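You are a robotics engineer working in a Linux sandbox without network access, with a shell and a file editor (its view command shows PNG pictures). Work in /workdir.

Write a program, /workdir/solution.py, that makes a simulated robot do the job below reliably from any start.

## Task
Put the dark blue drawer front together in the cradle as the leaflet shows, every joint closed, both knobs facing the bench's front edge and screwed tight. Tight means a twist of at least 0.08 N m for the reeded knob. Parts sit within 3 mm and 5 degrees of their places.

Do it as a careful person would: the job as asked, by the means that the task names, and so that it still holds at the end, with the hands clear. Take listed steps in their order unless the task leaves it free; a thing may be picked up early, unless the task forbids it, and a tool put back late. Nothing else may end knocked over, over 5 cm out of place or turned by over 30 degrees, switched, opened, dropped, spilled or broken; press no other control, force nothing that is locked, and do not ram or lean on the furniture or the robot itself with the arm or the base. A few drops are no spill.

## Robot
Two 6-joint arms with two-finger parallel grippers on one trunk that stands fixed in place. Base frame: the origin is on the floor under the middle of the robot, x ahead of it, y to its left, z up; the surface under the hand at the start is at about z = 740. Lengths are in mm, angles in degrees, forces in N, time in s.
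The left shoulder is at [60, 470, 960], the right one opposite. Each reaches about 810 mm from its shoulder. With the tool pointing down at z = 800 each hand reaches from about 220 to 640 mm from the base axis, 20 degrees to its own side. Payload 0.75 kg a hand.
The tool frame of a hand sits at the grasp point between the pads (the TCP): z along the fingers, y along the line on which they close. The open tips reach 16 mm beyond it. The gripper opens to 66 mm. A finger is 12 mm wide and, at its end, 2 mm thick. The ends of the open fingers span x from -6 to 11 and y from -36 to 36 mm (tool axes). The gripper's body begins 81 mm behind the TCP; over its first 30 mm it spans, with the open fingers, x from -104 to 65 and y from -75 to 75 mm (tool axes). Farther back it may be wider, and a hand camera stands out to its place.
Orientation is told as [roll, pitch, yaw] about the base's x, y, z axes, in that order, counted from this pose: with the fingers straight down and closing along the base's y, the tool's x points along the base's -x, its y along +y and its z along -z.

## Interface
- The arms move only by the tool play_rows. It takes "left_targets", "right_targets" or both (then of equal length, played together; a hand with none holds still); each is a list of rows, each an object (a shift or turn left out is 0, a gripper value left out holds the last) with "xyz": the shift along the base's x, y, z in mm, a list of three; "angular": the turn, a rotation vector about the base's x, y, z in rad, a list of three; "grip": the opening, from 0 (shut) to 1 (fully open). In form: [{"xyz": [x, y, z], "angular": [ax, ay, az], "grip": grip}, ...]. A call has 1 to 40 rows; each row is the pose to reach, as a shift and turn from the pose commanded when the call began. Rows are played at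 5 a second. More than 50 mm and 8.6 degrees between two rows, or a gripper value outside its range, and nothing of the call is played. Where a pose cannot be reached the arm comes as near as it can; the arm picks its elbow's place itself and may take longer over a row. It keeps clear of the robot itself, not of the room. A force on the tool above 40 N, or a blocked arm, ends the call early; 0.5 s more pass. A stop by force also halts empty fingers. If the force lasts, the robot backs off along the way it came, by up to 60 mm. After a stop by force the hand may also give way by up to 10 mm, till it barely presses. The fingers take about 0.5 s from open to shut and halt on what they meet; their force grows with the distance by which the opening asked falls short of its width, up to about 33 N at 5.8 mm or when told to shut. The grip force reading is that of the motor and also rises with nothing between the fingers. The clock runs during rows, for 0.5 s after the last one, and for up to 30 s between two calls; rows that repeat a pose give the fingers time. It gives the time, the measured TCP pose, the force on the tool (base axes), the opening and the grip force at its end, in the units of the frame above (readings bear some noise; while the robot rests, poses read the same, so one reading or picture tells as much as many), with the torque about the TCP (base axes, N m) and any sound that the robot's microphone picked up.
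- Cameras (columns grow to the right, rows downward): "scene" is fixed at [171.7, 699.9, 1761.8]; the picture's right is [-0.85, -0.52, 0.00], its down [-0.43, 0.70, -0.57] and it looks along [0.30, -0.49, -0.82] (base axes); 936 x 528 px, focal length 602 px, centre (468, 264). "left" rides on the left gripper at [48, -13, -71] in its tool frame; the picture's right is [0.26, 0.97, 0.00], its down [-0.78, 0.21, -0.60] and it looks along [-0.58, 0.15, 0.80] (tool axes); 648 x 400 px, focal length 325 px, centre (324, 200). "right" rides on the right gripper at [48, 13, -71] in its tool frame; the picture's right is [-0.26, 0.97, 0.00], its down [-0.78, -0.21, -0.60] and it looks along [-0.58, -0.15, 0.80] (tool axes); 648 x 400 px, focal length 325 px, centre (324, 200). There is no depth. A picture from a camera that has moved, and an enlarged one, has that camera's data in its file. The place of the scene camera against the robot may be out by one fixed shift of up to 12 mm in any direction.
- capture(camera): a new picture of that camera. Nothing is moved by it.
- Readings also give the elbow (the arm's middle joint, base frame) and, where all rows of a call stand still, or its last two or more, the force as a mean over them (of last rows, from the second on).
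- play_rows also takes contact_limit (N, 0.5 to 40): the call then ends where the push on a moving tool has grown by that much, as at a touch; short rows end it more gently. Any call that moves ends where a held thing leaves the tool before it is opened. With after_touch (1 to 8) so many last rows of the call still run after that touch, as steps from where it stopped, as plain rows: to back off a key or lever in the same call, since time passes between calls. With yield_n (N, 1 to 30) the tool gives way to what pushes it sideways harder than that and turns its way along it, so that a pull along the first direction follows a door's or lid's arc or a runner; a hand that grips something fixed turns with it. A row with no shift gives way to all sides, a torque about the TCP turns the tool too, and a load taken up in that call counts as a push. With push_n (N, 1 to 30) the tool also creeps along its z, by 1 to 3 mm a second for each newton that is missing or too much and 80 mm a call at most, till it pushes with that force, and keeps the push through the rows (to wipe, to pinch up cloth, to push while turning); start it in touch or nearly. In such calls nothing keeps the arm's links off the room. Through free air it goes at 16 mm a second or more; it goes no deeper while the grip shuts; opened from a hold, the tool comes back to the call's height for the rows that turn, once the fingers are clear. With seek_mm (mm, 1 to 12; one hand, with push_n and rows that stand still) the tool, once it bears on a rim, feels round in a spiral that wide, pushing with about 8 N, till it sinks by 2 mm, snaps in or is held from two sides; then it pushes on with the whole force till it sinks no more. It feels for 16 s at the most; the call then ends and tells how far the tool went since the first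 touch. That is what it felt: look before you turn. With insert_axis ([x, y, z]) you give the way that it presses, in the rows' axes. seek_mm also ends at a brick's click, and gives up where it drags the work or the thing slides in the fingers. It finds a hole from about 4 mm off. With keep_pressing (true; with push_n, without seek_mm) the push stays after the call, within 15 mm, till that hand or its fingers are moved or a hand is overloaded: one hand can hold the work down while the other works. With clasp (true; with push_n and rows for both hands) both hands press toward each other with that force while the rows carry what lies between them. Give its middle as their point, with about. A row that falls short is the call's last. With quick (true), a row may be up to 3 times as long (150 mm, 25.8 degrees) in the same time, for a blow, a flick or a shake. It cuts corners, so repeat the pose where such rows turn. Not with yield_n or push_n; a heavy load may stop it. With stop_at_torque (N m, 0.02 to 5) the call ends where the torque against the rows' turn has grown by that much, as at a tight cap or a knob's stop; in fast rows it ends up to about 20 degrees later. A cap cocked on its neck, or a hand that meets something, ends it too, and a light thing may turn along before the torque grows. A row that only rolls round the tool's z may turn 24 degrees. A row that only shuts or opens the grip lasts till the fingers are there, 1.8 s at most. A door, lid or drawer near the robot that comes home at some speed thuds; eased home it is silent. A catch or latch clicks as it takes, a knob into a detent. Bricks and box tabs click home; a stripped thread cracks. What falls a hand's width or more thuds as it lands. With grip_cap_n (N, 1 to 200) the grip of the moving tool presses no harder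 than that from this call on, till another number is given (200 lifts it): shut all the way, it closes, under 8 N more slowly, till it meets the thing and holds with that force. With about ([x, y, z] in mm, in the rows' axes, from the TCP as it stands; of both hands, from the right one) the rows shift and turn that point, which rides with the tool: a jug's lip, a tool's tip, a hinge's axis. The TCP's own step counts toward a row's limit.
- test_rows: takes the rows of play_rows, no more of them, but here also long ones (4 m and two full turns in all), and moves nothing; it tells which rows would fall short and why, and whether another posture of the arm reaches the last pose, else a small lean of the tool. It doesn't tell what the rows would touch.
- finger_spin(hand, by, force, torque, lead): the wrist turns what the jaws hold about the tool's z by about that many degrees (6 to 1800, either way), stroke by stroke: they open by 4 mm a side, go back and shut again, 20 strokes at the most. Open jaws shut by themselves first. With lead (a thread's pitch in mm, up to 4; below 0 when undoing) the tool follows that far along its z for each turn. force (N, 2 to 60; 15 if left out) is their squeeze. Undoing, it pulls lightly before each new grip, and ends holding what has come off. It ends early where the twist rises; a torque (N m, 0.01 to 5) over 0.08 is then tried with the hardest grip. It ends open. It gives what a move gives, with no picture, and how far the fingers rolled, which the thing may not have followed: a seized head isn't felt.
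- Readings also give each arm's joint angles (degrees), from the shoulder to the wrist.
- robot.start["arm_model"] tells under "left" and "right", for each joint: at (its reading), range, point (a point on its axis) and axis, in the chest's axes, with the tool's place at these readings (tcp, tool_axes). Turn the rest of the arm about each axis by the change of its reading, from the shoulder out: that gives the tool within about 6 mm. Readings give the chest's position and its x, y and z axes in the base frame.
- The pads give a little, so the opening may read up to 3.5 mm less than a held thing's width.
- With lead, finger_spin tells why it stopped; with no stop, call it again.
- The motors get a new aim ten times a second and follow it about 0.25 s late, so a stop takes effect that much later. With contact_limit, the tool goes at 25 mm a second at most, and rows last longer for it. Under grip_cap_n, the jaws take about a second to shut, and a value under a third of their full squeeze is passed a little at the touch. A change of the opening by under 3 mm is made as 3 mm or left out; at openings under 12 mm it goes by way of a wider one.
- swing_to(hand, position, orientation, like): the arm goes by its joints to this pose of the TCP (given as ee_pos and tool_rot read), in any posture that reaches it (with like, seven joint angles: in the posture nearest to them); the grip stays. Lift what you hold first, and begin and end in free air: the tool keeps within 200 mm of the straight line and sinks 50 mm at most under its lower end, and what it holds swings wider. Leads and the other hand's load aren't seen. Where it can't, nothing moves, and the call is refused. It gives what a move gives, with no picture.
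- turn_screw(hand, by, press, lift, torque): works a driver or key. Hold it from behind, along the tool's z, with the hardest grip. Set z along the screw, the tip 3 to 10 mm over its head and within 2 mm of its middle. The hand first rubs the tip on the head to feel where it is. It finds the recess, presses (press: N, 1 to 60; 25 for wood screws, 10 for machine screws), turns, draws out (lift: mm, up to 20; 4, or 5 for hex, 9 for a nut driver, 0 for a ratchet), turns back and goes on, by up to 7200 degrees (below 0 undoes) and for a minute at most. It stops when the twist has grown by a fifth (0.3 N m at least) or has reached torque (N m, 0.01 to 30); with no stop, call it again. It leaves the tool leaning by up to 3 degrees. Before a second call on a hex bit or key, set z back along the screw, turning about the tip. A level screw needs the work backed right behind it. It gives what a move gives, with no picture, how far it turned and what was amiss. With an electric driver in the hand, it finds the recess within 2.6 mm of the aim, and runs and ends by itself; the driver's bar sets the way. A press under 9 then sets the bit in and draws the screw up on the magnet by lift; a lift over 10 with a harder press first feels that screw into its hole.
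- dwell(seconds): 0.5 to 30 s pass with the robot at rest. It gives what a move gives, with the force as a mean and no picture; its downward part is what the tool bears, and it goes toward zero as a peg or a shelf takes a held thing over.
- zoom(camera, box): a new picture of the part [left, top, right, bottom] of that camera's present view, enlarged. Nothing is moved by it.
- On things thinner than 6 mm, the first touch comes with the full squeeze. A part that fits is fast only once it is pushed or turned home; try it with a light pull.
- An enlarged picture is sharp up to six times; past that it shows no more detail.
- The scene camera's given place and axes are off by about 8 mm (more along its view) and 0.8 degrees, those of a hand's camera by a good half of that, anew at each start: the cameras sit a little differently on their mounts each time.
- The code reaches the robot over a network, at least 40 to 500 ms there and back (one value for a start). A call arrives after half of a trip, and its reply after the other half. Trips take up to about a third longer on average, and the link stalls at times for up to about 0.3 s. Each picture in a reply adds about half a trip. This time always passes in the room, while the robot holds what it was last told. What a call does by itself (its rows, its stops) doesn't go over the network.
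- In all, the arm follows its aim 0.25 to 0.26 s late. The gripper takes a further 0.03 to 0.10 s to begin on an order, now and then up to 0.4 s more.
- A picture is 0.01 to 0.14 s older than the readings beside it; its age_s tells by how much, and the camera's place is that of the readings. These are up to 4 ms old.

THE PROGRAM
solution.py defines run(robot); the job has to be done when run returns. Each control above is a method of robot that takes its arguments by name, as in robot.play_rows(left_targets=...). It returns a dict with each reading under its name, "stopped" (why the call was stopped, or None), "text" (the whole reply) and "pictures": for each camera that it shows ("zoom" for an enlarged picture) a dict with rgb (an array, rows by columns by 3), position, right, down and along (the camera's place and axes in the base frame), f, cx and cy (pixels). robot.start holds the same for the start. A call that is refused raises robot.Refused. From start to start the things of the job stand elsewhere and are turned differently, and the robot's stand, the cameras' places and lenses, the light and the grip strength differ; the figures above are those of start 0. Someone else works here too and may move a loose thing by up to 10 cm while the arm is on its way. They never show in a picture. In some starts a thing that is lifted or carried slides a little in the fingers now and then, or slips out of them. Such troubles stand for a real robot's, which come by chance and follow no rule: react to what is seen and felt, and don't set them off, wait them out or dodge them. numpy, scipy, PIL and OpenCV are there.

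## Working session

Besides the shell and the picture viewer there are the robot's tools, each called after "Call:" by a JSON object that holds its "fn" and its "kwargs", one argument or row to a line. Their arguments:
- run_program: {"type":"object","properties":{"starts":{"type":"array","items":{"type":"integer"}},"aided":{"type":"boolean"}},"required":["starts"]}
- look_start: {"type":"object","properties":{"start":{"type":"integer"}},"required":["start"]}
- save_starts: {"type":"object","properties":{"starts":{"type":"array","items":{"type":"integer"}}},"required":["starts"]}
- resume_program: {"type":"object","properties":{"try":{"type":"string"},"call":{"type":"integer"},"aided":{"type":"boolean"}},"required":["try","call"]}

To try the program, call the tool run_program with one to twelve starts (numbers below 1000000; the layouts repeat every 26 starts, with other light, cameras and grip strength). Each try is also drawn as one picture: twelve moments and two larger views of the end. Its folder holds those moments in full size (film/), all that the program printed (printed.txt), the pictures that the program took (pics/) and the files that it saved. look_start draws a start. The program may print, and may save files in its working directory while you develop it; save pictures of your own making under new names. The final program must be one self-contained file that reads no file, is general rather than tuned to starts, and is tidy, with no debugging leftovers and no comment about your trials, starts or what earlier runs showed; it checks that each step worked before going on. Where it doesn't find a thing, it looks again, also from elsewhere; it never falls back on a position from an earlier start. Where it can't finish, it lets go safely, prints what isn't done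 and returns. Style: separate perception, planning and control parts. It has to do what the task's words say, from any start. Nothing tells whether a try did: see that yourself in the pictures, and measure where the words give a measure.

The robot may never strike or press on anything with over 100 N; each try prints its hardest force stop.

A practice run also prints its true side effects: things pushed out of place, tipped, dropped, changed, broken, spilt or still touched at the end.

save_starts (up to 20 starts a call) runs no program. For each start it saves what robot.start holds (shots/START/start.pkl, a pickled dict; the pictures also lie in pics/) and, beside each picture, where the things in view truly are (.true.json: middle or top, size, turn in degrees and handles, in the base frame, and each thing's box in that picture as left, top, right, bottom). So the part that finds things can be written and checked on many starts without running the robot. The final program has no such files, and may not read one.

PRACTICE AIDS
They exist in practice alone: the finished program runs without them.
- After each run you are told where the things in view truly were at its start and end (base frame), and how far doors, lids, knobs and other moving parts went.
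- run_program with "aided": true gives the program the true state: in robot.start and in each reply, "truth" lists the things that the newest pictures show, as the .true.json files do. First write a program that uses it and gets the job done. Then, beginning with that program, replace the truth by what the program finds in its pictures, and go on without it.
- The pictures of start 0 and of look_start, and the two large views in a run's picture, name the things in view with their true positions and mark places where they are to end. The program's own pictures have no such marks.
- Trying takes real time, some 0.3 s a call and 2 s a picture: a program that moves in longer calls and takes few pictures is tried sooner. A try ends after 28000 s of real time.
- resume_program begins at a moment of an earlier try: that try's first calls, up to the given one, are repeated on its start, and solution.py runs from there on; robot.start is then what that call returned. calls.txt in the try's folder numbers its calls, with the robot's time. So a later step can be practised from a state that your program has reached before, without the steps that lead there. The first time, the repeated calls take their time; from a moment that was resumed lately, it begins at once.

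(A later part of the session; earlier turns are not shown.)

```bash
cd /workdir; cat dev/f_scene.py
```

```text
# ======================================================================================
# Perception: the scene as it is known
# ======================================================================================


class Thing:
    """A thing of the job. It lies loose, is held by a hand, or is placed in the cradle."""

    def __init__(self, name, family, kind):
        self.name, self.family, self.kind, self.frame = name, family, kind, Frame(name)
        self.holder, self.grasp, self.placed = None, None, False
        self.grooves, self.identified = {}, family not in ("rail", "upright")


class Scene:
    """The things, the arms' true postures and the cameras' true places."""

    NUMBERS = {"rail": 2, "panel": 2, "upright": 3, "cradle": 1, "knob": 2}
    SCENE_CAMERA = spread(0.8, (10, 10, 16))

    def __init__(self, start):
        self.belief, self.things = Belief(), []
        self.names, self.balances = itertools.count(), {}
        self.tools, self.opening, self.q = {}, {}, {}
        for hand in SIDE:
            self.belief.put(hand, np.zeros(13), ToolFrame.ERRORS)
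            self.belief.put(hand + " play", np.zeros(6), ToolFrame.PLAY)
            self.belief.put(hand + " camera", nominal_mount(hand), spread(0.4, (2.8, 2.8, 4.5)))
            self.tools[hand] = ToolFrame(hand, hand + " play", joint_angles(hand, tool_reading(start, hand)), 0)
        self.belief.put("scene camera", camera_reading(start["pictures"]["scene"]), self.SCENE_CAMERA)

    def read(self, q, opening):
        """Takes in the arms' readings."""
        self.opening = dict(opening)
        for hand, tool in self.tools.items():
            travel = np.abs(q[hand] - tool.q)
            if travel.max() > 0.2 * DEG:
                self.belief.fade(tool.play, np.exp(-travel / (8 * DEG) - travel.max()), ToolFrame.PLAY)
                self.belief.loosen(hand, 0.02 * np.sqrt(min(travel.max(), 1)) * ToolFrame.ERRORS)
            tool.q, tool.torques = q[hand], Posture(hand, q[hand]).weight_torques(*self.load(hand))

    @property
    def cradle(self):
        return next((thing for thing in self.things if thing.kind is CRADLE), None)

    def held(self, hand):
        return next((thing for thing in self.things if thing.holder == hand), None)

    def load(self, hand):
        thing = self.held(hand)
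        return (thing.kind.mass, self.belief.values[thing.name][:3, 3]) if thing else (0.0, np.zeros(3))

    def pose(self, thing):
        return self.belief.pose(thing.frame)

    def tool(self, hand):
        return self.belief.pose(self.tools[hand])

    def camera(self, name):
        return Frame(name + " camera", self.tools.get(name))

    def readings_for(self, hand, tool):
        """The joint readings at which the tool truly has this pose; None if it is out of reach."""
        q = joint_angles(hand, shifted(tool, -self.belief.values[hand][10:]))
        if q is None:
            return None
        return q - self.tools[hand].slack(self.belief.values, Posture(hand, q).weight_torques(*self.load(hand)))

    def loose(self, family=None):
        return [t for t in self.things if not (t.placed or t.holder) and family in (None, t.family)]

    def missing(self):
        return [family for family, number in self.NUMBERS.items()
                if sum(thing.family == family for thing in self.things) < number]

    def add(self, family, kind, T, sigma):
        thing = Thing(f"{family} {next(self.names)}", family, kind)
        self.belief.put(thing.name, T, sigma)
        self.things.append(thing)
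        return thing

    def remove(self, thing):
        """Forgets a thing, and whatever sits on it."""
        for child in [t for t in self.things if t.frame.parent is thing.frame]:
            self.remove(child)
        self.things.remove(thing)
        self.belief.drop(thing.name)

    def turn(self, thing, by):
        """Gives a held thing other axes, in which it looks the same."""
        self.belief.turn(thing.name, by)
        thing.grasp = thing.grasp.turned(inverse(by))

    def attach(self, thing, parent, T, sigma):
        thing.frame.parent = parent
        self.belief.put(thing.name, T, sigma)

    def hold(self, hand, thing, grasp):
        """Notes that a hand has shut on a thing, which squares it and centres it between the pads."""
        T = self.belief.relative(thing.frame, self.tools[hand])[0]
        closing, spot = T[:3, :3] @ grasp.tool[:3, 1], apply(T, grasp.tool[:3, 3])
        if thing.kind is KNOB or grasp.swivels:
            closing, spot = unit(EY - T[1, 0] * T[:3, 0]), apply(T, grasp.tool[0, 3] * EX)
        square = rotation(cross(closing, EY))
        T = pose(square @ T[:3, :3], square @ (T[:3, 3] - spot) + spot * (1, 0, 1))
        thing.holder, thing.grasp, thing.placed = hand, grasp, False
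        self.attach(thing, self.tools[hand], T, spread((1.2, 1.5, 1.2), (1.5, 0.8, 1.5), T[:3, :3].T))

    def let_go(self, thing):
        """Notes that a thing now rests on the bench."""
        thing.holder = thing.grasp = None
        self.attach(thing, None, self.pose(thing), spread(1, 1.2))

    def seat(self, thing, base, offset):
        """Notes that a thing now sits in its joint on another, though perhaps not quite home."""
        thing.holder, thing.grasp, thing.placed = None, None, True
        self.attach(thing, base.frame, offset, spread(0.6, (0.5, 0.7, 2.5)))

    def sway(self):
        """Notes that the front may have leant over a little in its cradle, and its parts in their joints."""
        def lean(things, degrees, height):
            twist = degrees * DEG * np.r_[EY, cross(height * EZ, EY)]
            self.belief.loosen_together({t.name: np.linalg.solve(twists(values[t.name]), twist) for t in things})

        values = self.belief.values
        for rail in [t for t in self.things if t.placed and t.frame.parent is self.cradle.frame]:
            parts = [t for t in self.things if t.frame.parent is rail.frame]
            lean([rail], 1.2, PLATE + 10)
            lean(parts, 0.6, RAIL_HEIGHT / 2 - 5)
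            for part in parts:
                lean([part], 0.4 if part.family == "upright" else 0.15, RAIL_HEIGHT / 2 - 5)

    # Views

    def robot_bodies(self, tools):
        bodies = []
        for hand, tool in tools.items():
            posture = Posture(hand, tool.q)
            bodies += [(Fixed(pose(None, side * self.opening[hand] / 2 * EY), tool), shape)
                       for side, shape in FINGERS.items()]
            bodies += [(tool, HAND_BODY), (Fixed(posture.fore_frame), FOREARM_BODY),
                       (Fixed(posture.upper_frame), UPPER_ARM_BODY)]
        return bodies + [(None, ROBOT_BASE), (None, BENCH_TOP)]

    def view(self, camera, raw, zoomed=False, lasting=False):
        """A view of a new picture. A lasting one stays valid when the arms have moved on."""
        picture = Picture(raw, self.balances.get(camera) if zoomed else None)
        self.balances[camera] = picture.balance
        tools = self.tools
        if lasting:
            tools = {hand: ToolFrame(hand, tool.play, tool.q, tool.torques) for hand, tool in tools.items()}
            if camera in tools:
                tools[camera].play = f"past play {next(self.names)}"
                self.belief.put(tools[camera].play, np.zeros(6), ToolFrame.PLAY)
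        return View(picture, Frame(camera + " camera", tools.get(camera)), self.robot_bodies(tools))

    def forget_views(self):
        for name in [name for name in self.belief.values if name.startswith("past play")]:
            self.belief.drop(name)

    def bodies(self):
        return [(thing.frame, thing.kind.shape) for thing in self.things]

    def fit(self, views, things, sweep=True):
        bodies = self.bodies()
        return Fit(self.belief, [view.with_bodies(bodies) for view in views], [t.frame for t in things]).run(sweep)

    def place_camera(self, hand, view):
        """Finds where a hand's camera truly sits, from the fingers that it sees."""
        fingers = [frame for frame, shape in view.bodies
                   if shape in FINGERS.values() and frame.parent is view.camera.parent]
        name = hand + " camera"
        for scale in (1.0, 0.3):
            self.belief.put(name, self.belief.values[name], scale * spread(0.4, (2.8, 2.8, 4.5)))
            fit = Fit(self.belief, [view], fingers, 12).run()
            fit.accept()
        self.belief.loosen(name, spread(0.1, 0.3))
        return min(fit.support(finger)[0] for finger in fingers) > 0.5

    def track(self, views, watched):
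        """Takes in some views; returns those of the watched things that they don't show where they should be."""
        rest = [thing for thing in self.things if thing not in watched]
        fit = self.fit(views, rest)
        found, expected = fit.total()
        if found >= 0.5 * expected:
            fit.accept()
            for thing in self.loose():
                if thing in rest and fit.support(thing.frame)[0] < 0.25 and 20 < fit.support(thing.frame)[1] < found:
                    self.remove(thing)
        return [thing for thing in watched if not self._follow(views, thing)]

    def _follow(self, views, thing):
        """Finds a thing again that may have slid a little, slid by more, or been turned."""
        before, usual = self.belief.state(), None
        best = (0.35 if thing.holder else 0.5, None)
        for start, size, handicap, enough in self._guesses(thing):
            if best[0] > enough:
                break
            self.belief.values[thing.name] = before[0][thing.name] @ start
            self.belief.loosen(thing.name, self._slide_doubt(thing, size))
            fit = self.fit(views, [thing])
            found, expected = fit.counts[thing.frame]
            usual = expected if usual is None else usual
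            score = found / max(expected, usual, 1) - handicap * (1 + 30 / (found + 10))
            if usual <= 8:
                score = bool(thing.holder or thing.placed) - handicap
            if score > best[0]:
                fit.accept()
                best = (score, self.belief.state())
            self.belief.restore(before)
        self.belief.restore(best[1] or before)
        return bool(best[1])

    def _guesses(self, thing):
        """Where a thing may be: a move in its axes, a doubt, a handicap, and the score that makes the guess needless."""
        yield np.eye(4), 0.4, 0, 1
        yield np.eye(4), 5, 0.045, 0.93
        pivots = [pose(R) for R in (rot_z(np.pi / 2), np.eye(3), rot_x(np.pi / 2))]
        if thing.holder:
            pivots = [inverse(self.belief.values[thing.name])] + pivots[:thing.grasp.swivels]
        for angle, pivot in itertools.product((15, -15, 30, -30, 45, -45)[:6 if thing.holder else 2], pivots):
            yield pivot @ pose(rot_y(angle * DEG)) @ inverse(pivot), 5, 0.15, 0.6

    def _slide_doubt(self, thing, size):
        if not thing.holder:
            return spread((0.4 * size, 0.4 * size, size), size, self.pose(thing)[:3, :3].T)
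        root = spread((0.3 * size, size, 0.3 * size), (size, 0.2 * size, size), self.belief.values[thing.name][:3, :3].T)
        rocks = thing.kind is KNOB
        return np.c_[root, spread(size * np.array([2 * thing.grasp.swivels, rocks, rocks]), 0)]

    # Telling parts apart

    @staticmethod
    def narrow_face(thing, side):
        """A narrow long face of a rail or upright: its normal and a grid of points across and along it."""
        normal, along = (side * EZ, 130 * EY) if thing.family == "rail" else (side * EY, 40 * EZ)
        return normal, 22.5 * normal + np.arange(-8, 9)[:, None, None] * EX + np.linspace(-1, 1, 15)[:, None] * along

    def read_grooves(self, view, thing):
        """Notes for each narrow face that the view shows well whether it has the dark stripe of a groove."""
        T, camera = self.pose(thing), self.belief.pose(view.camera)
        placed = [(self.belief.pose(frame), shape) for frame, shape in self.bodies() + view.bodies]
        for side in (-1, 1):
            normal, points = self.narrow_face(thing, side)
            pixels, depth = view.picture.pixels(camera, apply(T, points))
            lips = pixels[[0, -1]].reshape(-1, 2)
            met = first_hits(camera[:3, 3], view.picture.rays(camera, lips), placed)[0]
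            shown = ((np.abs(met - depth[[0, -1]].ravel()) < 2) & view.picture.shows(lips, 2)).reshape(2, -1).all(0)
            sight = apply(inverse(T), camera[:3, 3]) - points[8]
            shown &= (np.abs(sight[:, 0]) < 1.6 * sight @ normal) & (np.linalg.norm(pixels[0] - pixels[-1], axis=1) > 11)
            if shown.sum() >= 4:
                profile = view.picture.read(pixels[:, shown])[..., 0].mean(1)
                dip = min(profile[k] / min(profile[1:k].max(), profile[k + 1:-1].max()) for k in range(4, 13))
                thing.grooves.setdefault(side, []).append(dip)

    def grooved(self, thing, side):
        """Whether a narrow face has a groove; None if that isn't known."""
        dip = np.median(thing.grooves.get(side, [0.6]))
        return None if 0.5 < dip < 0.7 else bool(dip < 0.6)

    def identify(self):
        """Settles each rail's and upright's kind and which way round it lies; returns the faces still to be seen."""
        unseen = []
        for thing in self.loose("rail") + self.loose("upright"):
            faces = {side: self.grooved(thing, side) for side in (-1, 1)}
            kinds = [t.kind for t in self.things if t.family == "upright" and t is not thing and t.identified]
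            one_groove = thing.family == "rail" or MUNTIN in kinds or False in faces.values()
            if thing.identified:
                continue
            if thing.family == "upright" and (all(faces.values()) or kinds.count(STILE) == 2):
                thing.kind, thing.identified = MUNTIN, True
            elif one_groove and faces[-1] != faces[1]:
                thing.kind, thing.identified = RAIL if thing.family == "rail" else STILE, True
                if faces[-1] or faces[1] is False:
                    self.belief.turn(thing.name, HALF_TURN_X)
            else:
                unseen += [(thing, side) for side in (-1, 1) if faces[side] is None or faces[-1] is faces[1] is False]
                continue
            return self.identify()
        return unseen

    # Finding things

    def bench_map(self, views):
        sights = []
        for view in views:
            camera = self.belief.pose(view.camera)
            placed = [(self.belief.pose(frame), shape) for frame, shape in view.bodies + self.bodies()
                      if shape is not BENCH_TOP and shape is not CRADLE.shape]
            sights.append((view.picture, camera, silhouette(view.picture, camera, placed)))
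        return BenchMap(sights)

    def relax(self, share):
        """Forgets a share of what is known of the cameras and of where things are."""
        for hand in SIDE:
            self.belief.loosen(hand, share * ToolFrame.ERRORS)
        self.belief.loosen("scene camera", share * self.SCENE_CAMERA)
        for thing in self.things:
            if thing.frame.parent is None:
                self.belief.loosen(thing.name, share * self._rest_doubt(thing.family, self.pose(thing), 5, 12))

    def align(self, view):
        """Corrects a camera's pose by the things known so far; False if it shows too little of them."""
        fit = self.fit([view], self.things)
        found, expected = fit.total()
        if found < max(0.65 * expected, 25):
            return False
        fit.accept()
        self.relax(0.1)
        return True

    def survey(self, views):
        """Finds what is missing, taking in each view as soon as known things tie it to the others."""
        tied, rest = [], list(views)
        while rest:
            fresh = [view for view in rest if self.align(view)] if self.things else rest[:1]
            if not fresh:
                break
            tied, rest = tied + fresh, [view for view in rest if view not in fresh]
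            self._refit(tied)
            self.discover(tied if self.things else fresh)
        self._refit(tied)
        if self.missing():
            self.discover(tied)
            self._refit(tied)
        self._review(tied)
        return tied

    def _review(self, views):
        """Forgets each placed part that the views don't bear out, provided that it turns up elsewhere."""
        placed = [thing for thing in self.things if thing.placed and thing.kind is not CRADLE]
        fit = placed and self.fit(views, placed, False)
        for thing in placed:
            share, count = fit.support(thing.frame)
            if thing in self.things and share < 0.4 and count > 10:
                things, state = list(self.things), self.belief.state()
                self.remove(thing)
                self.discover(views)
                if thing.family in self.missing():
                    self.things = things
                    self.belief.restore(state)

    def _refit(self, views):
        """Fits everything anew to some views, and forgets the loose things that they don't bear out."""
        if self.things:
            self.relax(0.5)
            fit = self.fit(views, self.things, False)
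            wide = Fit(self.belief, fit.views, fit.wanted).reach_out().run(False)
            fit = max(fit, wide, key=lambda fit: fit.total()[0])
            fit.accept()
            for thing in self.loose():
                share, count = fit.support(thing.frame)
                if share < 0.7 and count > 8:
                    self.remove(thing)

    def discover(self, views):
        """Looks for all missing things in some views, the large ones first."""
        for family in self.missing():
            while family in self.missing():
                bench = self.bench_map(views)
                matches = sorted(((score, T, pattern.kind) for pattern in PATTERNS[family]
                                  for score, T in bench.match(pattern, 3) if score > pattern.least),
                                 key=lambda match: -match[0])
                best = (0.65, None)
                for _, T, kind in matches:
                    for turn in (0, np.pi / 2) if kind is PANEL else (0,):
                        trial = self._try(views, family, kind, pose(rot_z(turn) @ T[:3, :3], T[:3, 3]))
                        best = max(best, trial, key=lambda b: b[0])
                    if best[0] > 0.9:
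                        break
                if best[1] is None:
                    break
                self._adopt(views[0].camera, family, *best[1:])

    @staticmethod
    def _rest_doubt(family, T, turn, shift):
        tilt, up = {"panel": (5, 6), "cradle": (0.02, 0.05)}.get(family, (0.5, 0.5))
        return spread((tilt, tilt, turn), (shift, shift, up), T[:3, :3].T)

    def _try(self, views, family, kind, T):
        """How well a thing fits the views when it lies about like this: a score, its kind, pose and doubt."""
        before = self.belief.state()
        self.belief.cov *= 0.02
        thing = self.add(family, kind, T, self._rest_doubt(family, T, 2.5, 3.5))
        fit = self.fit(views, [thing]).run(False)
        fit.accept()
        share, count = fit.support(thing.frame)
        T, doubt = self.pose(thing), np.linalg.cholesky(self.belief.doubt(thing.frame))
        self.things.remove(thing)
        self.belief.restore(before)
        return (kind is CRADLE or not self._occupied(kind, T)) * share * count / (count + 2), kind, T, doubt

    def _adopt(self, camera, family, kind, T, doubt):
        """Takes in a new thing, whose pose is known as that camera sees it."""
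        thing = self.add(family, kind, T, self._rest_doubt(family, T, 15, 80))
        thing.placed = kind is CRADLE
        self.belief.observe(thing.frame, camera, inverse(self.belief.pose(camera)) @ T,
                            np.c_[2 * doubt, spread((3, 3, 0), (0, 0, 30), T[:3, :3].T)])
        self._lay_flat(thing)

    def _occupied(self, kind, T):
        points = apply(T, kind.blocks[0][0] + 0.5 * (kind.probes - kind.blocks[0][0]))
        return any(np.any(np.all(np.abs(apply(inverse(self.pose(thing)), points) - centre) < half, axis=1))
                   for thing in self.things if thing.kind is not CRADLE for centre, half in thing.kind.blocks[:1])

    def _lay_flat(self, thing):
        """Takes a part that lies nearly flat on the bench to lie exactly so."""
        T = self.pose(thing)
        up = np.round(T[2, :3])
        if T[2, :3] @ up > np.cos(1.5 * DEG) and np.abs(up).sum() == 1:
            flat = pose(rotation(cross(T[:3, :3] @ up, EZ)) @ T[:3, :3], T[:3, 3])
            height = apply(flat, thing.kind.probes)[:, 2].min() - BENCH_Z
            if abs(height) < 2.5:
                self.belief.observe(thing.frame, None, shifted(flat, -height * EZ),
                                    spread((0.2, 0.2, 40), (50, 50, 0.3), T[:3, :3].T))
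```

```bash
cd /workdir; cat dev/e_search.py dev/d_belief.py
```

```text
# ======================================================================================
# Perception: finding things anywhere on the bench
# ======================================================================================


def silhouette(picture, camera, placed):
    """A mask of the pixels that some (pose, shape) pairs cover."""
    mask = np.zeros(picture.size[::-1], np.uint8)
    for T, shape in placed:
        for solid in shape.solids:
            points = apply(inverse(camera) @ T, solid.points)
            a, b = points[solid.edges[:, 0]], points[solid.edges[:, 1]]
            cut = (a[:, 2] < 20) != (b[:, 2] < 20)
            share = (20 - a[cut, 2:]) / (b[cut, 2:] - a[cut, 2:])
            points = np.vstack([points[points[:, 2] >= 20], a[cut] + share * (b[cut] - a[cut])])
            if len(points) > 2:
                pixels = np.clip(picture.pixels(np.eye(4), points)[0], -30000, 30000).astype(np.int32)
                cv2.fillConvexPoly(mask, cv2.convexHull(pixels), 1)
    return mask


class BenchMap:
    """Some pictures laid over the bench: at a chosen height, where it shows paint, wood, brass or paper."""

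    CELL = 3.0
    XS, YS = np.arange(BENCH_FRONT - 30, 830, CELL), np.arange(-780, 820, CELL)

    def __init__(self, sights):
        """Each sight is a picture, its camera's pose and the mask of what hides the bench in it."""
        self.layers, self.maps = [], {}
        grid = self._grid(BENCH_Z)[15::6, ::6]
        for picture, camera, hidden in sights:
            free = 1 - cv2.dilate(hidden, np.ones((7, 7), np.uint8))
            pixels, depth = picture.pixels(camera, grid)
            pixels = pixels[picture.shows(pixels) & (depth > 0)].astype(int)
            pixels = pixels[free[pixels[:, 1], pixels[:, 0]] > 0]
            if len(pixels) > 5:
                colours = self._colours(picture.channels, picture.channels[pixels[:, 1], pixels[:, 0]])
                self.layers.append((picture, camera, colours * free[..., None]))

    @staticmethod
    def _colours(channels, samples):
        bench = np.median(samples[samples[:, 0] >= np.median(samples[:, 0])], axis=0)
        light = channels[..., 0] / bench[0]
        warmth = channels[..., 1] / (channels[..., 0] + 0.02) - bench[1] / (bench[0] + 0.02)
        green = channels[..., 2] / (channels[..., 0] + 0.02) - bench[2] / (bench[0] + 0.02)
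        paint = np.clip((-warmth - 0.1) / 0.1, 0, 1) * (light < 0.8) * (green < 0.15)
        wood = np.clip((warmth - 0.12) / 0.1, 0, 1) * (light > 0.35)
        brass = np.clip((warmth - 0.55) / 0.2, 0, 1) * (light > 0.1)
        paper = np.clip((-warmth - 0.05) / 0.03, 0, 1)
        return np.dstack([paint, wood * (1 - brass), brass, paper, np.ones_like(light)]).astype(np.float32)

    def _grid(self, height):
        return np.stack([*np.meshgrid(self.XS, self.YS, indexing="ij"), np.full((len(self.XS), len(self.YS)), height)], -1)

    def at(self, height):
        """Maps of the four colours from -1 (not there) through 0 (unseen) to 1."""
        if height not in self.maps:
            grid, total = self._grid(height), 0
            for picture, camera, colours in self.layers:
                pixels, depth = picture.pixels(camera, grid)
                steepness = (camera[2, 3] - height) / np.linalg.norm(grid - camera[:3, 3], axis=-1)
                weight = (depth > 0) * np.maximum(steepness, 0) ** 4 * np.minimum(picture.f / np.abs(depth), 1)
                total = total + weight[..., None] * cv2.remap(colours, pixels.astype(np.float32), None, cv2.INTER_LINEAR)
            total = total + np.zeros((*grid.shape[:2], 5))
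            self.maps[height] = ((2 * total[..., :4] - total[..., 4:]) / (total[..., 4:] + 0.003)).astype(np.float32)
        return self.maps[height]

    def bare(self, footprints):
        """Where the bench was seen with nothing on it or near, or nothing but things with these outlines."""
        colour, known = self.at(BENCH_Z + 10)[..., :3].max(-1), np.zeros((len(self.XS), len(self.YS)), np.uint8)
        for points in footprints:
            cv2.fillConvexPoly(known, cv2.convexHull(self.cells(points)[:, ::-1].astype(np.int32)), 1)
        near = cv2.dilate(known, np.ones((15, 15), np.uint8)) > 0
        return cv2.erode(((colour < -0.3) | (near & (colour < 0.3)) | (known > 0)).astype(np.uint8), np.ones((5, 5), np.uint8))

    @classmethod
    def cells(cls, points):
        return ((points[:, :2] - (cls.XS[0], cls.YS[0])) / cls.CELL).astype(int)

    def leaflet(self, middle):
        """The points of the bench that the leaflet covers or hides."""
        grid = self._grid(BENCH_Z)
        paper = (self.at(BENCH_Z)[..., 3] > 0.2) & (np.abs(grid[..., 1] - middle) < 720) & (grid[..., 0] > 400)
        paper = cv2.morphologyEx(paper.astype(np.uint8), cv2.MORPH_OPEN, np.ones((7, 7), np.uint8))
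        return grid[paper > 0]

    def match(self, pattern, count):
        """The best few (score, pose) pairs of a pattern."""
        values = self.at(pattern.height)[..., pattern.colour]
        rows, columns = np.nonzero(cv2.erode(values, np.ones((3, 3))) > 0.3)
        if not len(rows):
            return []
        border = pattern.reach // 2
        top, left = max(rows.min() - border, 0), max(columns.min() - border, 0)
        values = values[top:rows.max() + border + 1, left:columns.max() + border + 1]
        scores = np.array([cv2.filter2D(values, -1, kernel, borderType=cv2.BORDER_CONSTANT)
                           for kernel in pattern.kernels])
        best, turn, found = scores.max(0), scores.argmax(0), []
        for _ in range(count):
            i, j = np.unravel_index(best.argmax(), best.shape)
            place = pose(rot_z(pattern.turns[turn[i, j]]), (self.XS[top + i], self.YS[left + j], BENCH_Z))
            found.append((best[i, j], place @ pattern.rest))
            cv2.circle(best, (int(j), int(i)), int(pattern.apart / self.CELL), -1.0, -1)
        return found


class Pattern:
    """What a thing shows from above when it rests in some way: patches of its colour, and a rim without."""

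    def __init__(self, kind, attitude, lift, height, colour, patches, turns, apart, least=0.4):
        self.kind, self.colour, self.apart, self.least = kind, colour, apart, least
        self.rest, self.height, self.turns = pose(attitude, lift * EZ), BENCH_Z + height, np.array(turns) * DEG
        self.reach = int(max(np.hypot(abs(x) + a / 2 + 12, abs(y) + b / 2 + 12) for x, y, a, b in patches) / BenchMap.CELL)
        ticks = np.arange(-self.reach, self.reach + 1) * BenchMap.CELL
        xs, ys = np.meshgrid(ticks, ticks, indexing="ij")
        self.kernels = [self._kernel(xs * np.cos(t) + ys * np.sin(t), ys * np.cos(t) - xs * np.sin(t), patches)
                        for t in self.turns]

    @staticmethod
    def _kernel(xs, ys, patches):
        def area(x, y, a, b):
            cover = (np.clip((a / 2 - np.abs(xs - x)) / BenchMap.CELL + 0.5, 0, 1)
                     * np.clip((b / 2 - np.abs(ys - y)) / BenchMap.CELL + 0.5, 0, 1))
            return cover / cover.sum()

        kernel = 0
        for x, y, a, b in patches:
            rim = sum(area(x + s * (a / 2 + 6), y, 8, b) + area(x, y + s * (b / 2 + 6), a, 8) for s in (-1, 1))
            kernel = kernel + (area(x, y, a - 2, b - 2) / 2 - rim / 8) / len(patches)
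        return kernel.astype(np.float32)


PATTERNS = {
    "cradle": [Pattern(CRADLE, np.eye(3), 0, 34, 1,
                       [(0, s * 190, 60, 20) for s in (-1, 1)]
                       + [(t * 20.5, s * 125, 20, 70) for s in (-1, 1) for t in (-1, 1)], range(-40, 41, 2), 100, 0.15)],
    "rail": [Pattern(RAIL, np.eye(3), 22.5, 45, 0, [(0, 0, 20, 360)], range(-90, 90, 2), 25),
             Pattern(RAIL, FACE_UP, 10, 20, 0, [(0, 0, 45, 360)], range(-90, 90, 2), 40)],
    "panel": [Pattern(PANEL, FACE_UP, 10, 14, 0, [(0, 0, 118, 130)], range(-90, 90, 4), 80)],
    "upright": [Pattern(MUNTIN, FACE_UP, 10, 20, 0, [(0, 0, 100, 45)], range(-90, 90, 5), 40),
                Pattern(MUNTIN, rot_x(np.pi / 2), 22.5, 45, 0, [(0, 0, 20, 100)], range(-90, 90, 5), 25)],
    "knob": [Pattern(KNOB, FACE_UP, 0, 20, 2, [(0, 0, 26, 26)], (0, 45), 25)],
}

# ======================================================================================
# Perception: the joint estimate of all poses and of the robot's own errors
# ======================================================================================


def as_root(sigma):
    """A root of a covariance, from standard deviations or as it is given."""
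    return np.diag(sigma) if np.ndim(sigma) == 1 else sigma


def spread(turn, shift, axes=np.eye(3)):
    """A root of a pose's covariance, from its deviations (degrees and mm) about and along some axes."""
    root = np.zeros((6, 6))
    root[:3, :3], root[3:, 3:] = axes * np.multiply(turn, DEG), axes * shift
    return root


class Belief:
    """Named values (poses or vectors) with one covariance. A pose varies by a turn and shift in its own axes."""

    def __init__(self):
        self.values, self.slots, self.cov = {}, {}, np.zeros((0, 0))

    def put(self, name, value, sigma):
        """Sets a value that owes nothing to the others."""
        self.drop(name)
        root = as_root(sigma)
        n, size = len(self.cov), len(root)
        self.values[name], self.slots[name] = value, slice(n, n + size)
        self.cov = np.pad(self.cov, (0, size))
        self.cov[n:, n:] = root @ root.T

    def drop(self, name):
        if name in self.slots:
            gone = self.slots.pop(name)
            size = gone.stop - gone.start
            del self.values[name]
            self.cov = np.delete(np.delete(self.cov, gone, 0), gone, 1)
            self.slots = {key: slice(s.start - size, s.stop - size) if s.start > gone.start else s
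                          for key, s in self.slots.items()}

    def loosen(self, name, sigma):
        root = as_root(sigma)
        self.cov[self.slots[name], self.slots[name]] += root @ root.T

    def loosen_together(self, changes):
        """Adds one doubt that changes several named values at once."""
        column = np.zeros(len(self.cov))
        for name, change in changes.items():
            column[self.slots[name]] = change
        self.cov = self.cov + np.outer(column, column)

    def turn(self, name, by):
        """Gives a pose other axes of its own."""
        slot, change = self.slots[name], twists(inverse(by))
        self.values[name] = self.values[name] @ by
        self.cov[slot, :] = change @ self.cov[slot, :]
        self.cov[:, slot] = self.cov[:, slot] @ change.T

    def fade(self, name, keep, sigma):
        """Keeps only a share of what is known of a vector that is otherwise as uncertain as sigma."""
        slot = self.slots[name]
        self.values[name] = keep * self.values[name]
        self.cov[slot, :] *= keep[:, None]
        self.cov[:, slot] *= keep
        self.loosen(name, sigma * np.sqrt(1 - keep ** 2))

    def varied(self, step):
        values = {}
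        for name, value in self.values.items():
            part = step[self.slots[name]]
            values[name] = value + part if value.ndim == 1 else value @ pose(rotation(part[:3]), part[3:])
        return values

    def state(self):
        return dict(self.values), dict(self.slots), self.cov.copy()

    def restore(self, state):
        self.values, self.slots, self.cov = dict(state[0]), dict(state[1]), state[2].copy()

    def locate(self, frame, values=None, known=None):
        """A frame's pose, and its twist for a change of each of the belief's numbers."""
        known = {} if known is None else known
        if frame not in known:
            if frame is None:
                known[frame] = np.eye(4), np.zeros((6, len(self.cov)))
            else:
                values = values or self.values
                known[frame] = frame.place(values, self.slots, *self.locate(frame.parent, values, known))
        return known[frame]

    def pose(self, frame):
        return self.locate(frame)[0]

    def relative(self, frame, against):
        """A frame's pose in another, and the rates of its turn about and shift along its own axes."""
        (T, J), (base, base_rates) = self.locate(frame), self.locate(against)
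        return inverse(base) @ T, np.linalg.solve(twists(T), J - base_rates)

    def doubt(self, frame, against=None):
        """The covariance of a frame's pose in another."""
        rates = self.relative(frame, against)[1]
        return rates @ self.cov @ rates.T

    def observe(self, frame, against, measured, sigma):
        """Takes in a measurement of a frame's pose in another."""
        T, rates = self.relative(frame, against)
        error = inverse(T) @ measured
        gain = self.cov @ rates.T @ np.linalg.inv(rates @ self.cov @ rates.T + as_root(sigma) @ as_root(sigma).T)
        self.values = self.varied(gain @ np.r_[rotation_vector(error[:3, :3]), error[:3, 3]])
        self.cov = self.cov - gain @ rates @ self.cov
        self.cov = (self.cov + self.cov.T) / 2


class Frame:
    """A frame that stands in its parent (None: the base) at a pose of the belief."""

    def __init__(self, name, parent=None):
        self.name, self.parent = name, parent

    def place(self, values, slots, T, J):
        T, J = T @ values[self.name], J.copy()
        J[:, slots[self.name]] += twists(T)
        return T, J


class Fixed:
    """A frame at a known pose in its parent."""

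    def __init__(self, T, parent=None):
        self.T, self.parent = T, parent

    def place(self, values, slots, T, J):
        return T @ self.T, J


class ToolFrame:
    """The true tool frame of an arm at some joint readings.

    The arm's errors are offsets and give of the joints and a shift of the shoulder; `play` names
    the small errors of the joints that change with every move.
    """

    ERRORS = np.r_[np.array([0.9, 0.5, 0.5, 2.6, 0.8, 1.4]) * DEG, np.array([0.05, 0.12, 0.5, 0.4]) * DEG, 3, 3, 3]
    PLAY = np.array([0.06, 0.06, 0.08, 0.14, 0.08, 0.14]) * DEG
    parent = None

    def __init__(self, hand, play, q, torques):
        self.hand, self.play, self.q, self.torques = hand, play, q, torques

    def slack(self, values, torques):
        """How far the joints truly are from their readings."""
        errors = values[self.hand]
        return errors[:6] + np.r_[0, errors[6:10], 0] * torques + values[self.play]

    def place(self, values, slots, T, J):
        posture = Posture(self.hand, self.q + self.slack(values, self.torques))
        rates, J = posture.twists(), J.copy()
        J[:, slots[self.hand]] = np.c_[rates, (rates * self.torques)[:, 1:5], np.eye(6)[:, 3:]]
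        J[:, slots[self.play]] = rates
        return shifted(posture.tool, values[self.hand][10:]), J


class View:
    """A picture with its camera's frame and the (frame, shape) pairs of all that may show in it."""

    def __init__(self, picture, camera, bodies):
        self.picture, self.camera, self.bodies = picture, camera, bodies

    def with_bodies(self, bodies):
        return View(self.picture, self.camera, self.bodies + bodies)


class Fit:
    """Moves the belief till the edges of the wanted frames lie on the edges in the views."""

    INDEPENDENT_POINTS = 30

    def __init__(self, belief, views, wanted, spacing=9):
        self.belief, self.views, self.wanted, self.spacing = belief, views, wanted, spacing
        self.prior = np.linalg.inv(belief.cov)
        self.root = np.linalg.cholesky(belief.cov)
        self.step = np.zeros(len(belief.cov))
        self.information = self.prior
        self.counts = {frame: np.zeros(2) for frame in wanted}

    def run(self, sweep=True):
        self._sample()
        if sweep and self._sweep([[0, 1, 2]], 50):
            self._sample()
            self._sweep([[k] for k in range(6)], 97)
            self._sample()
        for reach, tolerances in ((8, (4.0, 2.5, 1.5)), (4, (1.2, 0.8, 0.7))):
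            if reach == 4:
                self._sample()
            for edges in self.edges:
                edges.search(reach, self.spacing)
            for tolerance in tolerances:
                self._descend(tolerance)
        return self

    def reach_out(self):
        """Draws the belief toward edges that lie far off, as the ends of long things may."""
        for tolerances in ((16, 12), (8, 6)):
            self._sample()
            for edges in self.edges:
                edges.search(tolerances[0] + 6, self.spacing)
            for tolerance in tolerances:
                self._descend(tolerance)
        return self

    def total(self):
        """The numbers of all strong edge points that were found and that were expected."""
        return sum(self.counts.values(), np.zeros(2))

    def support(self, frame):
        """The share of a frame's expected strong edge points that were found in place, and their number."""
        found, expected = self.counts[frame]
        return found / max(expected, 1), expected

    def accept(self):
        self.belief.values = self.belief.varied(self.step)
        cov = np.linalg.inv(self.information)
        self.belief.cov = (cov + cov.T) / 2

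    def _placed(self):
        values, known = self.belief.varied(self.step), {}
        return lambda frame: self.belief.locate(frame, values, known)

    def _sample(self):
        locate = self._placed()
        self.seen, self.edges = [], []
        for view in self.views:
            wanted = [b for b, (frame, _) in enumerate(view.bodies) if frame in self.wanted]
            placed = [(locate(frame)[0], shape) for frame, shape in view.bodies]
            edges = Edges(view.picture, locate(view.camera)[0], placed, wanted, self.spacing)
            if len(edges.body):
                self.seen.append(view)
                self.edges.append(edges)

    def _linearise(self, view, edges, locate):
        numbers = np.unique(edges.body)
        camera, camera_rate = locate(view.camera)
        shift, rates = edges.linearise(camera, {b: locate(view.bodies[b][0])[0] for b in numbers})
        return shift, rates, {b: locate(view.bodies[b][0])[1] - camera_rate for b in numbers}

    def _sweep(self, groups, percentile):
        """Tries a grid along each group of the belief's most telling doubts; False if they are too small for that.

        A grid is fine enough for the given percentile of the points.
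        """
        locate, movers = self._placed(), []
        for view, edges in zip(self.seen, self.edges):
            _, rates, relative = self._linearise(view, edges, locate)
            mover = np.zeros((len(rates), 2, len(self.step)))
            for b, J in relative.items():
                mover[edges.body == b] = rates[edges.body == b] @ (J @ self.root)
            movers.append(mover)
        if sum(map(len, movers)) < 6:
            return False
        across = np.vstack([np.einsum("nc,nck->nk", e.normal, m) for e, m in zip(self.edges, movers)])
        modes = np.linalg.svd(across, full_matrices=False)[2][:6]
        moves = np.abs(across @ modes.T)
        sizes = np.maximum(np.percentile(moves, percentile, axis=0), np.sqrt((moves ** 2).mean(0))) + 1e-6
        if sizes.max() < 2:
            return False
        start, best = modes @ np.linalg.solve(self.root, self.step), np.zeros(6)
        for group in groups:
            pitch = max(1.5, (np.prod(np.maximum(6 * sizes[group], 2)) / 2500) ** (1 / len(group)))
            ticks = [np.arange(-int(3 * s / pitch), int(3 * s / pitch) + 1) * pitch / s if k in group else [best[k]]
                     for k, s in enumerate(sizes)]
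            grid = np.array(list(itertools.product(*ticks)))
            grid = grid[(grid[:, group] ** 2).sum(1) < 10]
            score = sum(edges.agreement(np.einsum("nck,gk->ngc", mover @ modes.T, grid), 0.8 + pitch * 0.8)
                        for edges, mover in zip(self.edges, movers))
            best = grid[np.argmax(score / len(across) - 0.002 * ((grid + start) ** 2).sum(1))]
        self.step = self.step + self.root @ (best @ modes)
        return True

    def _descend(self, tolerance):
        locate = self._placed()
        information, pull = self.prior.copy(), -self.prior @ self.step
        self.counts = {frame: np.zeros(2) for frame in self.wanted}
        for view, edges in zip(self.seen, self.edges):
            shift, rates, relative = self._linearise(view, edges, locate)
            rows = np.einsum("nc,nck->nk", edges.normal, rates)
            noise = np.hypot(0.4, edges.blur * edges.picture.f / edges.depth)
            ways, trust = edges.misfit(shift, np.hypot(tolerance, 2 * noise))
            weight = trust / noise ** 2
            for b, J in relative.items():
                own = edges.body == b
                weighted = rows[own].T * weight[own] * min(1, self.INDEPENDENT_POINTS / own.sum())
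                information += J.T @ (weighted @ rows[own]) @ J
                pull += J.T @ (weighted @ ways[own])
                self.counts[view.bodies[b][0]] += (trust[own & edges.sure] > 0.2).sum(), (own & edges.sure).sum()
        self.information = information
        self.step = self.step + np.linalg.solve(information, pull)
```

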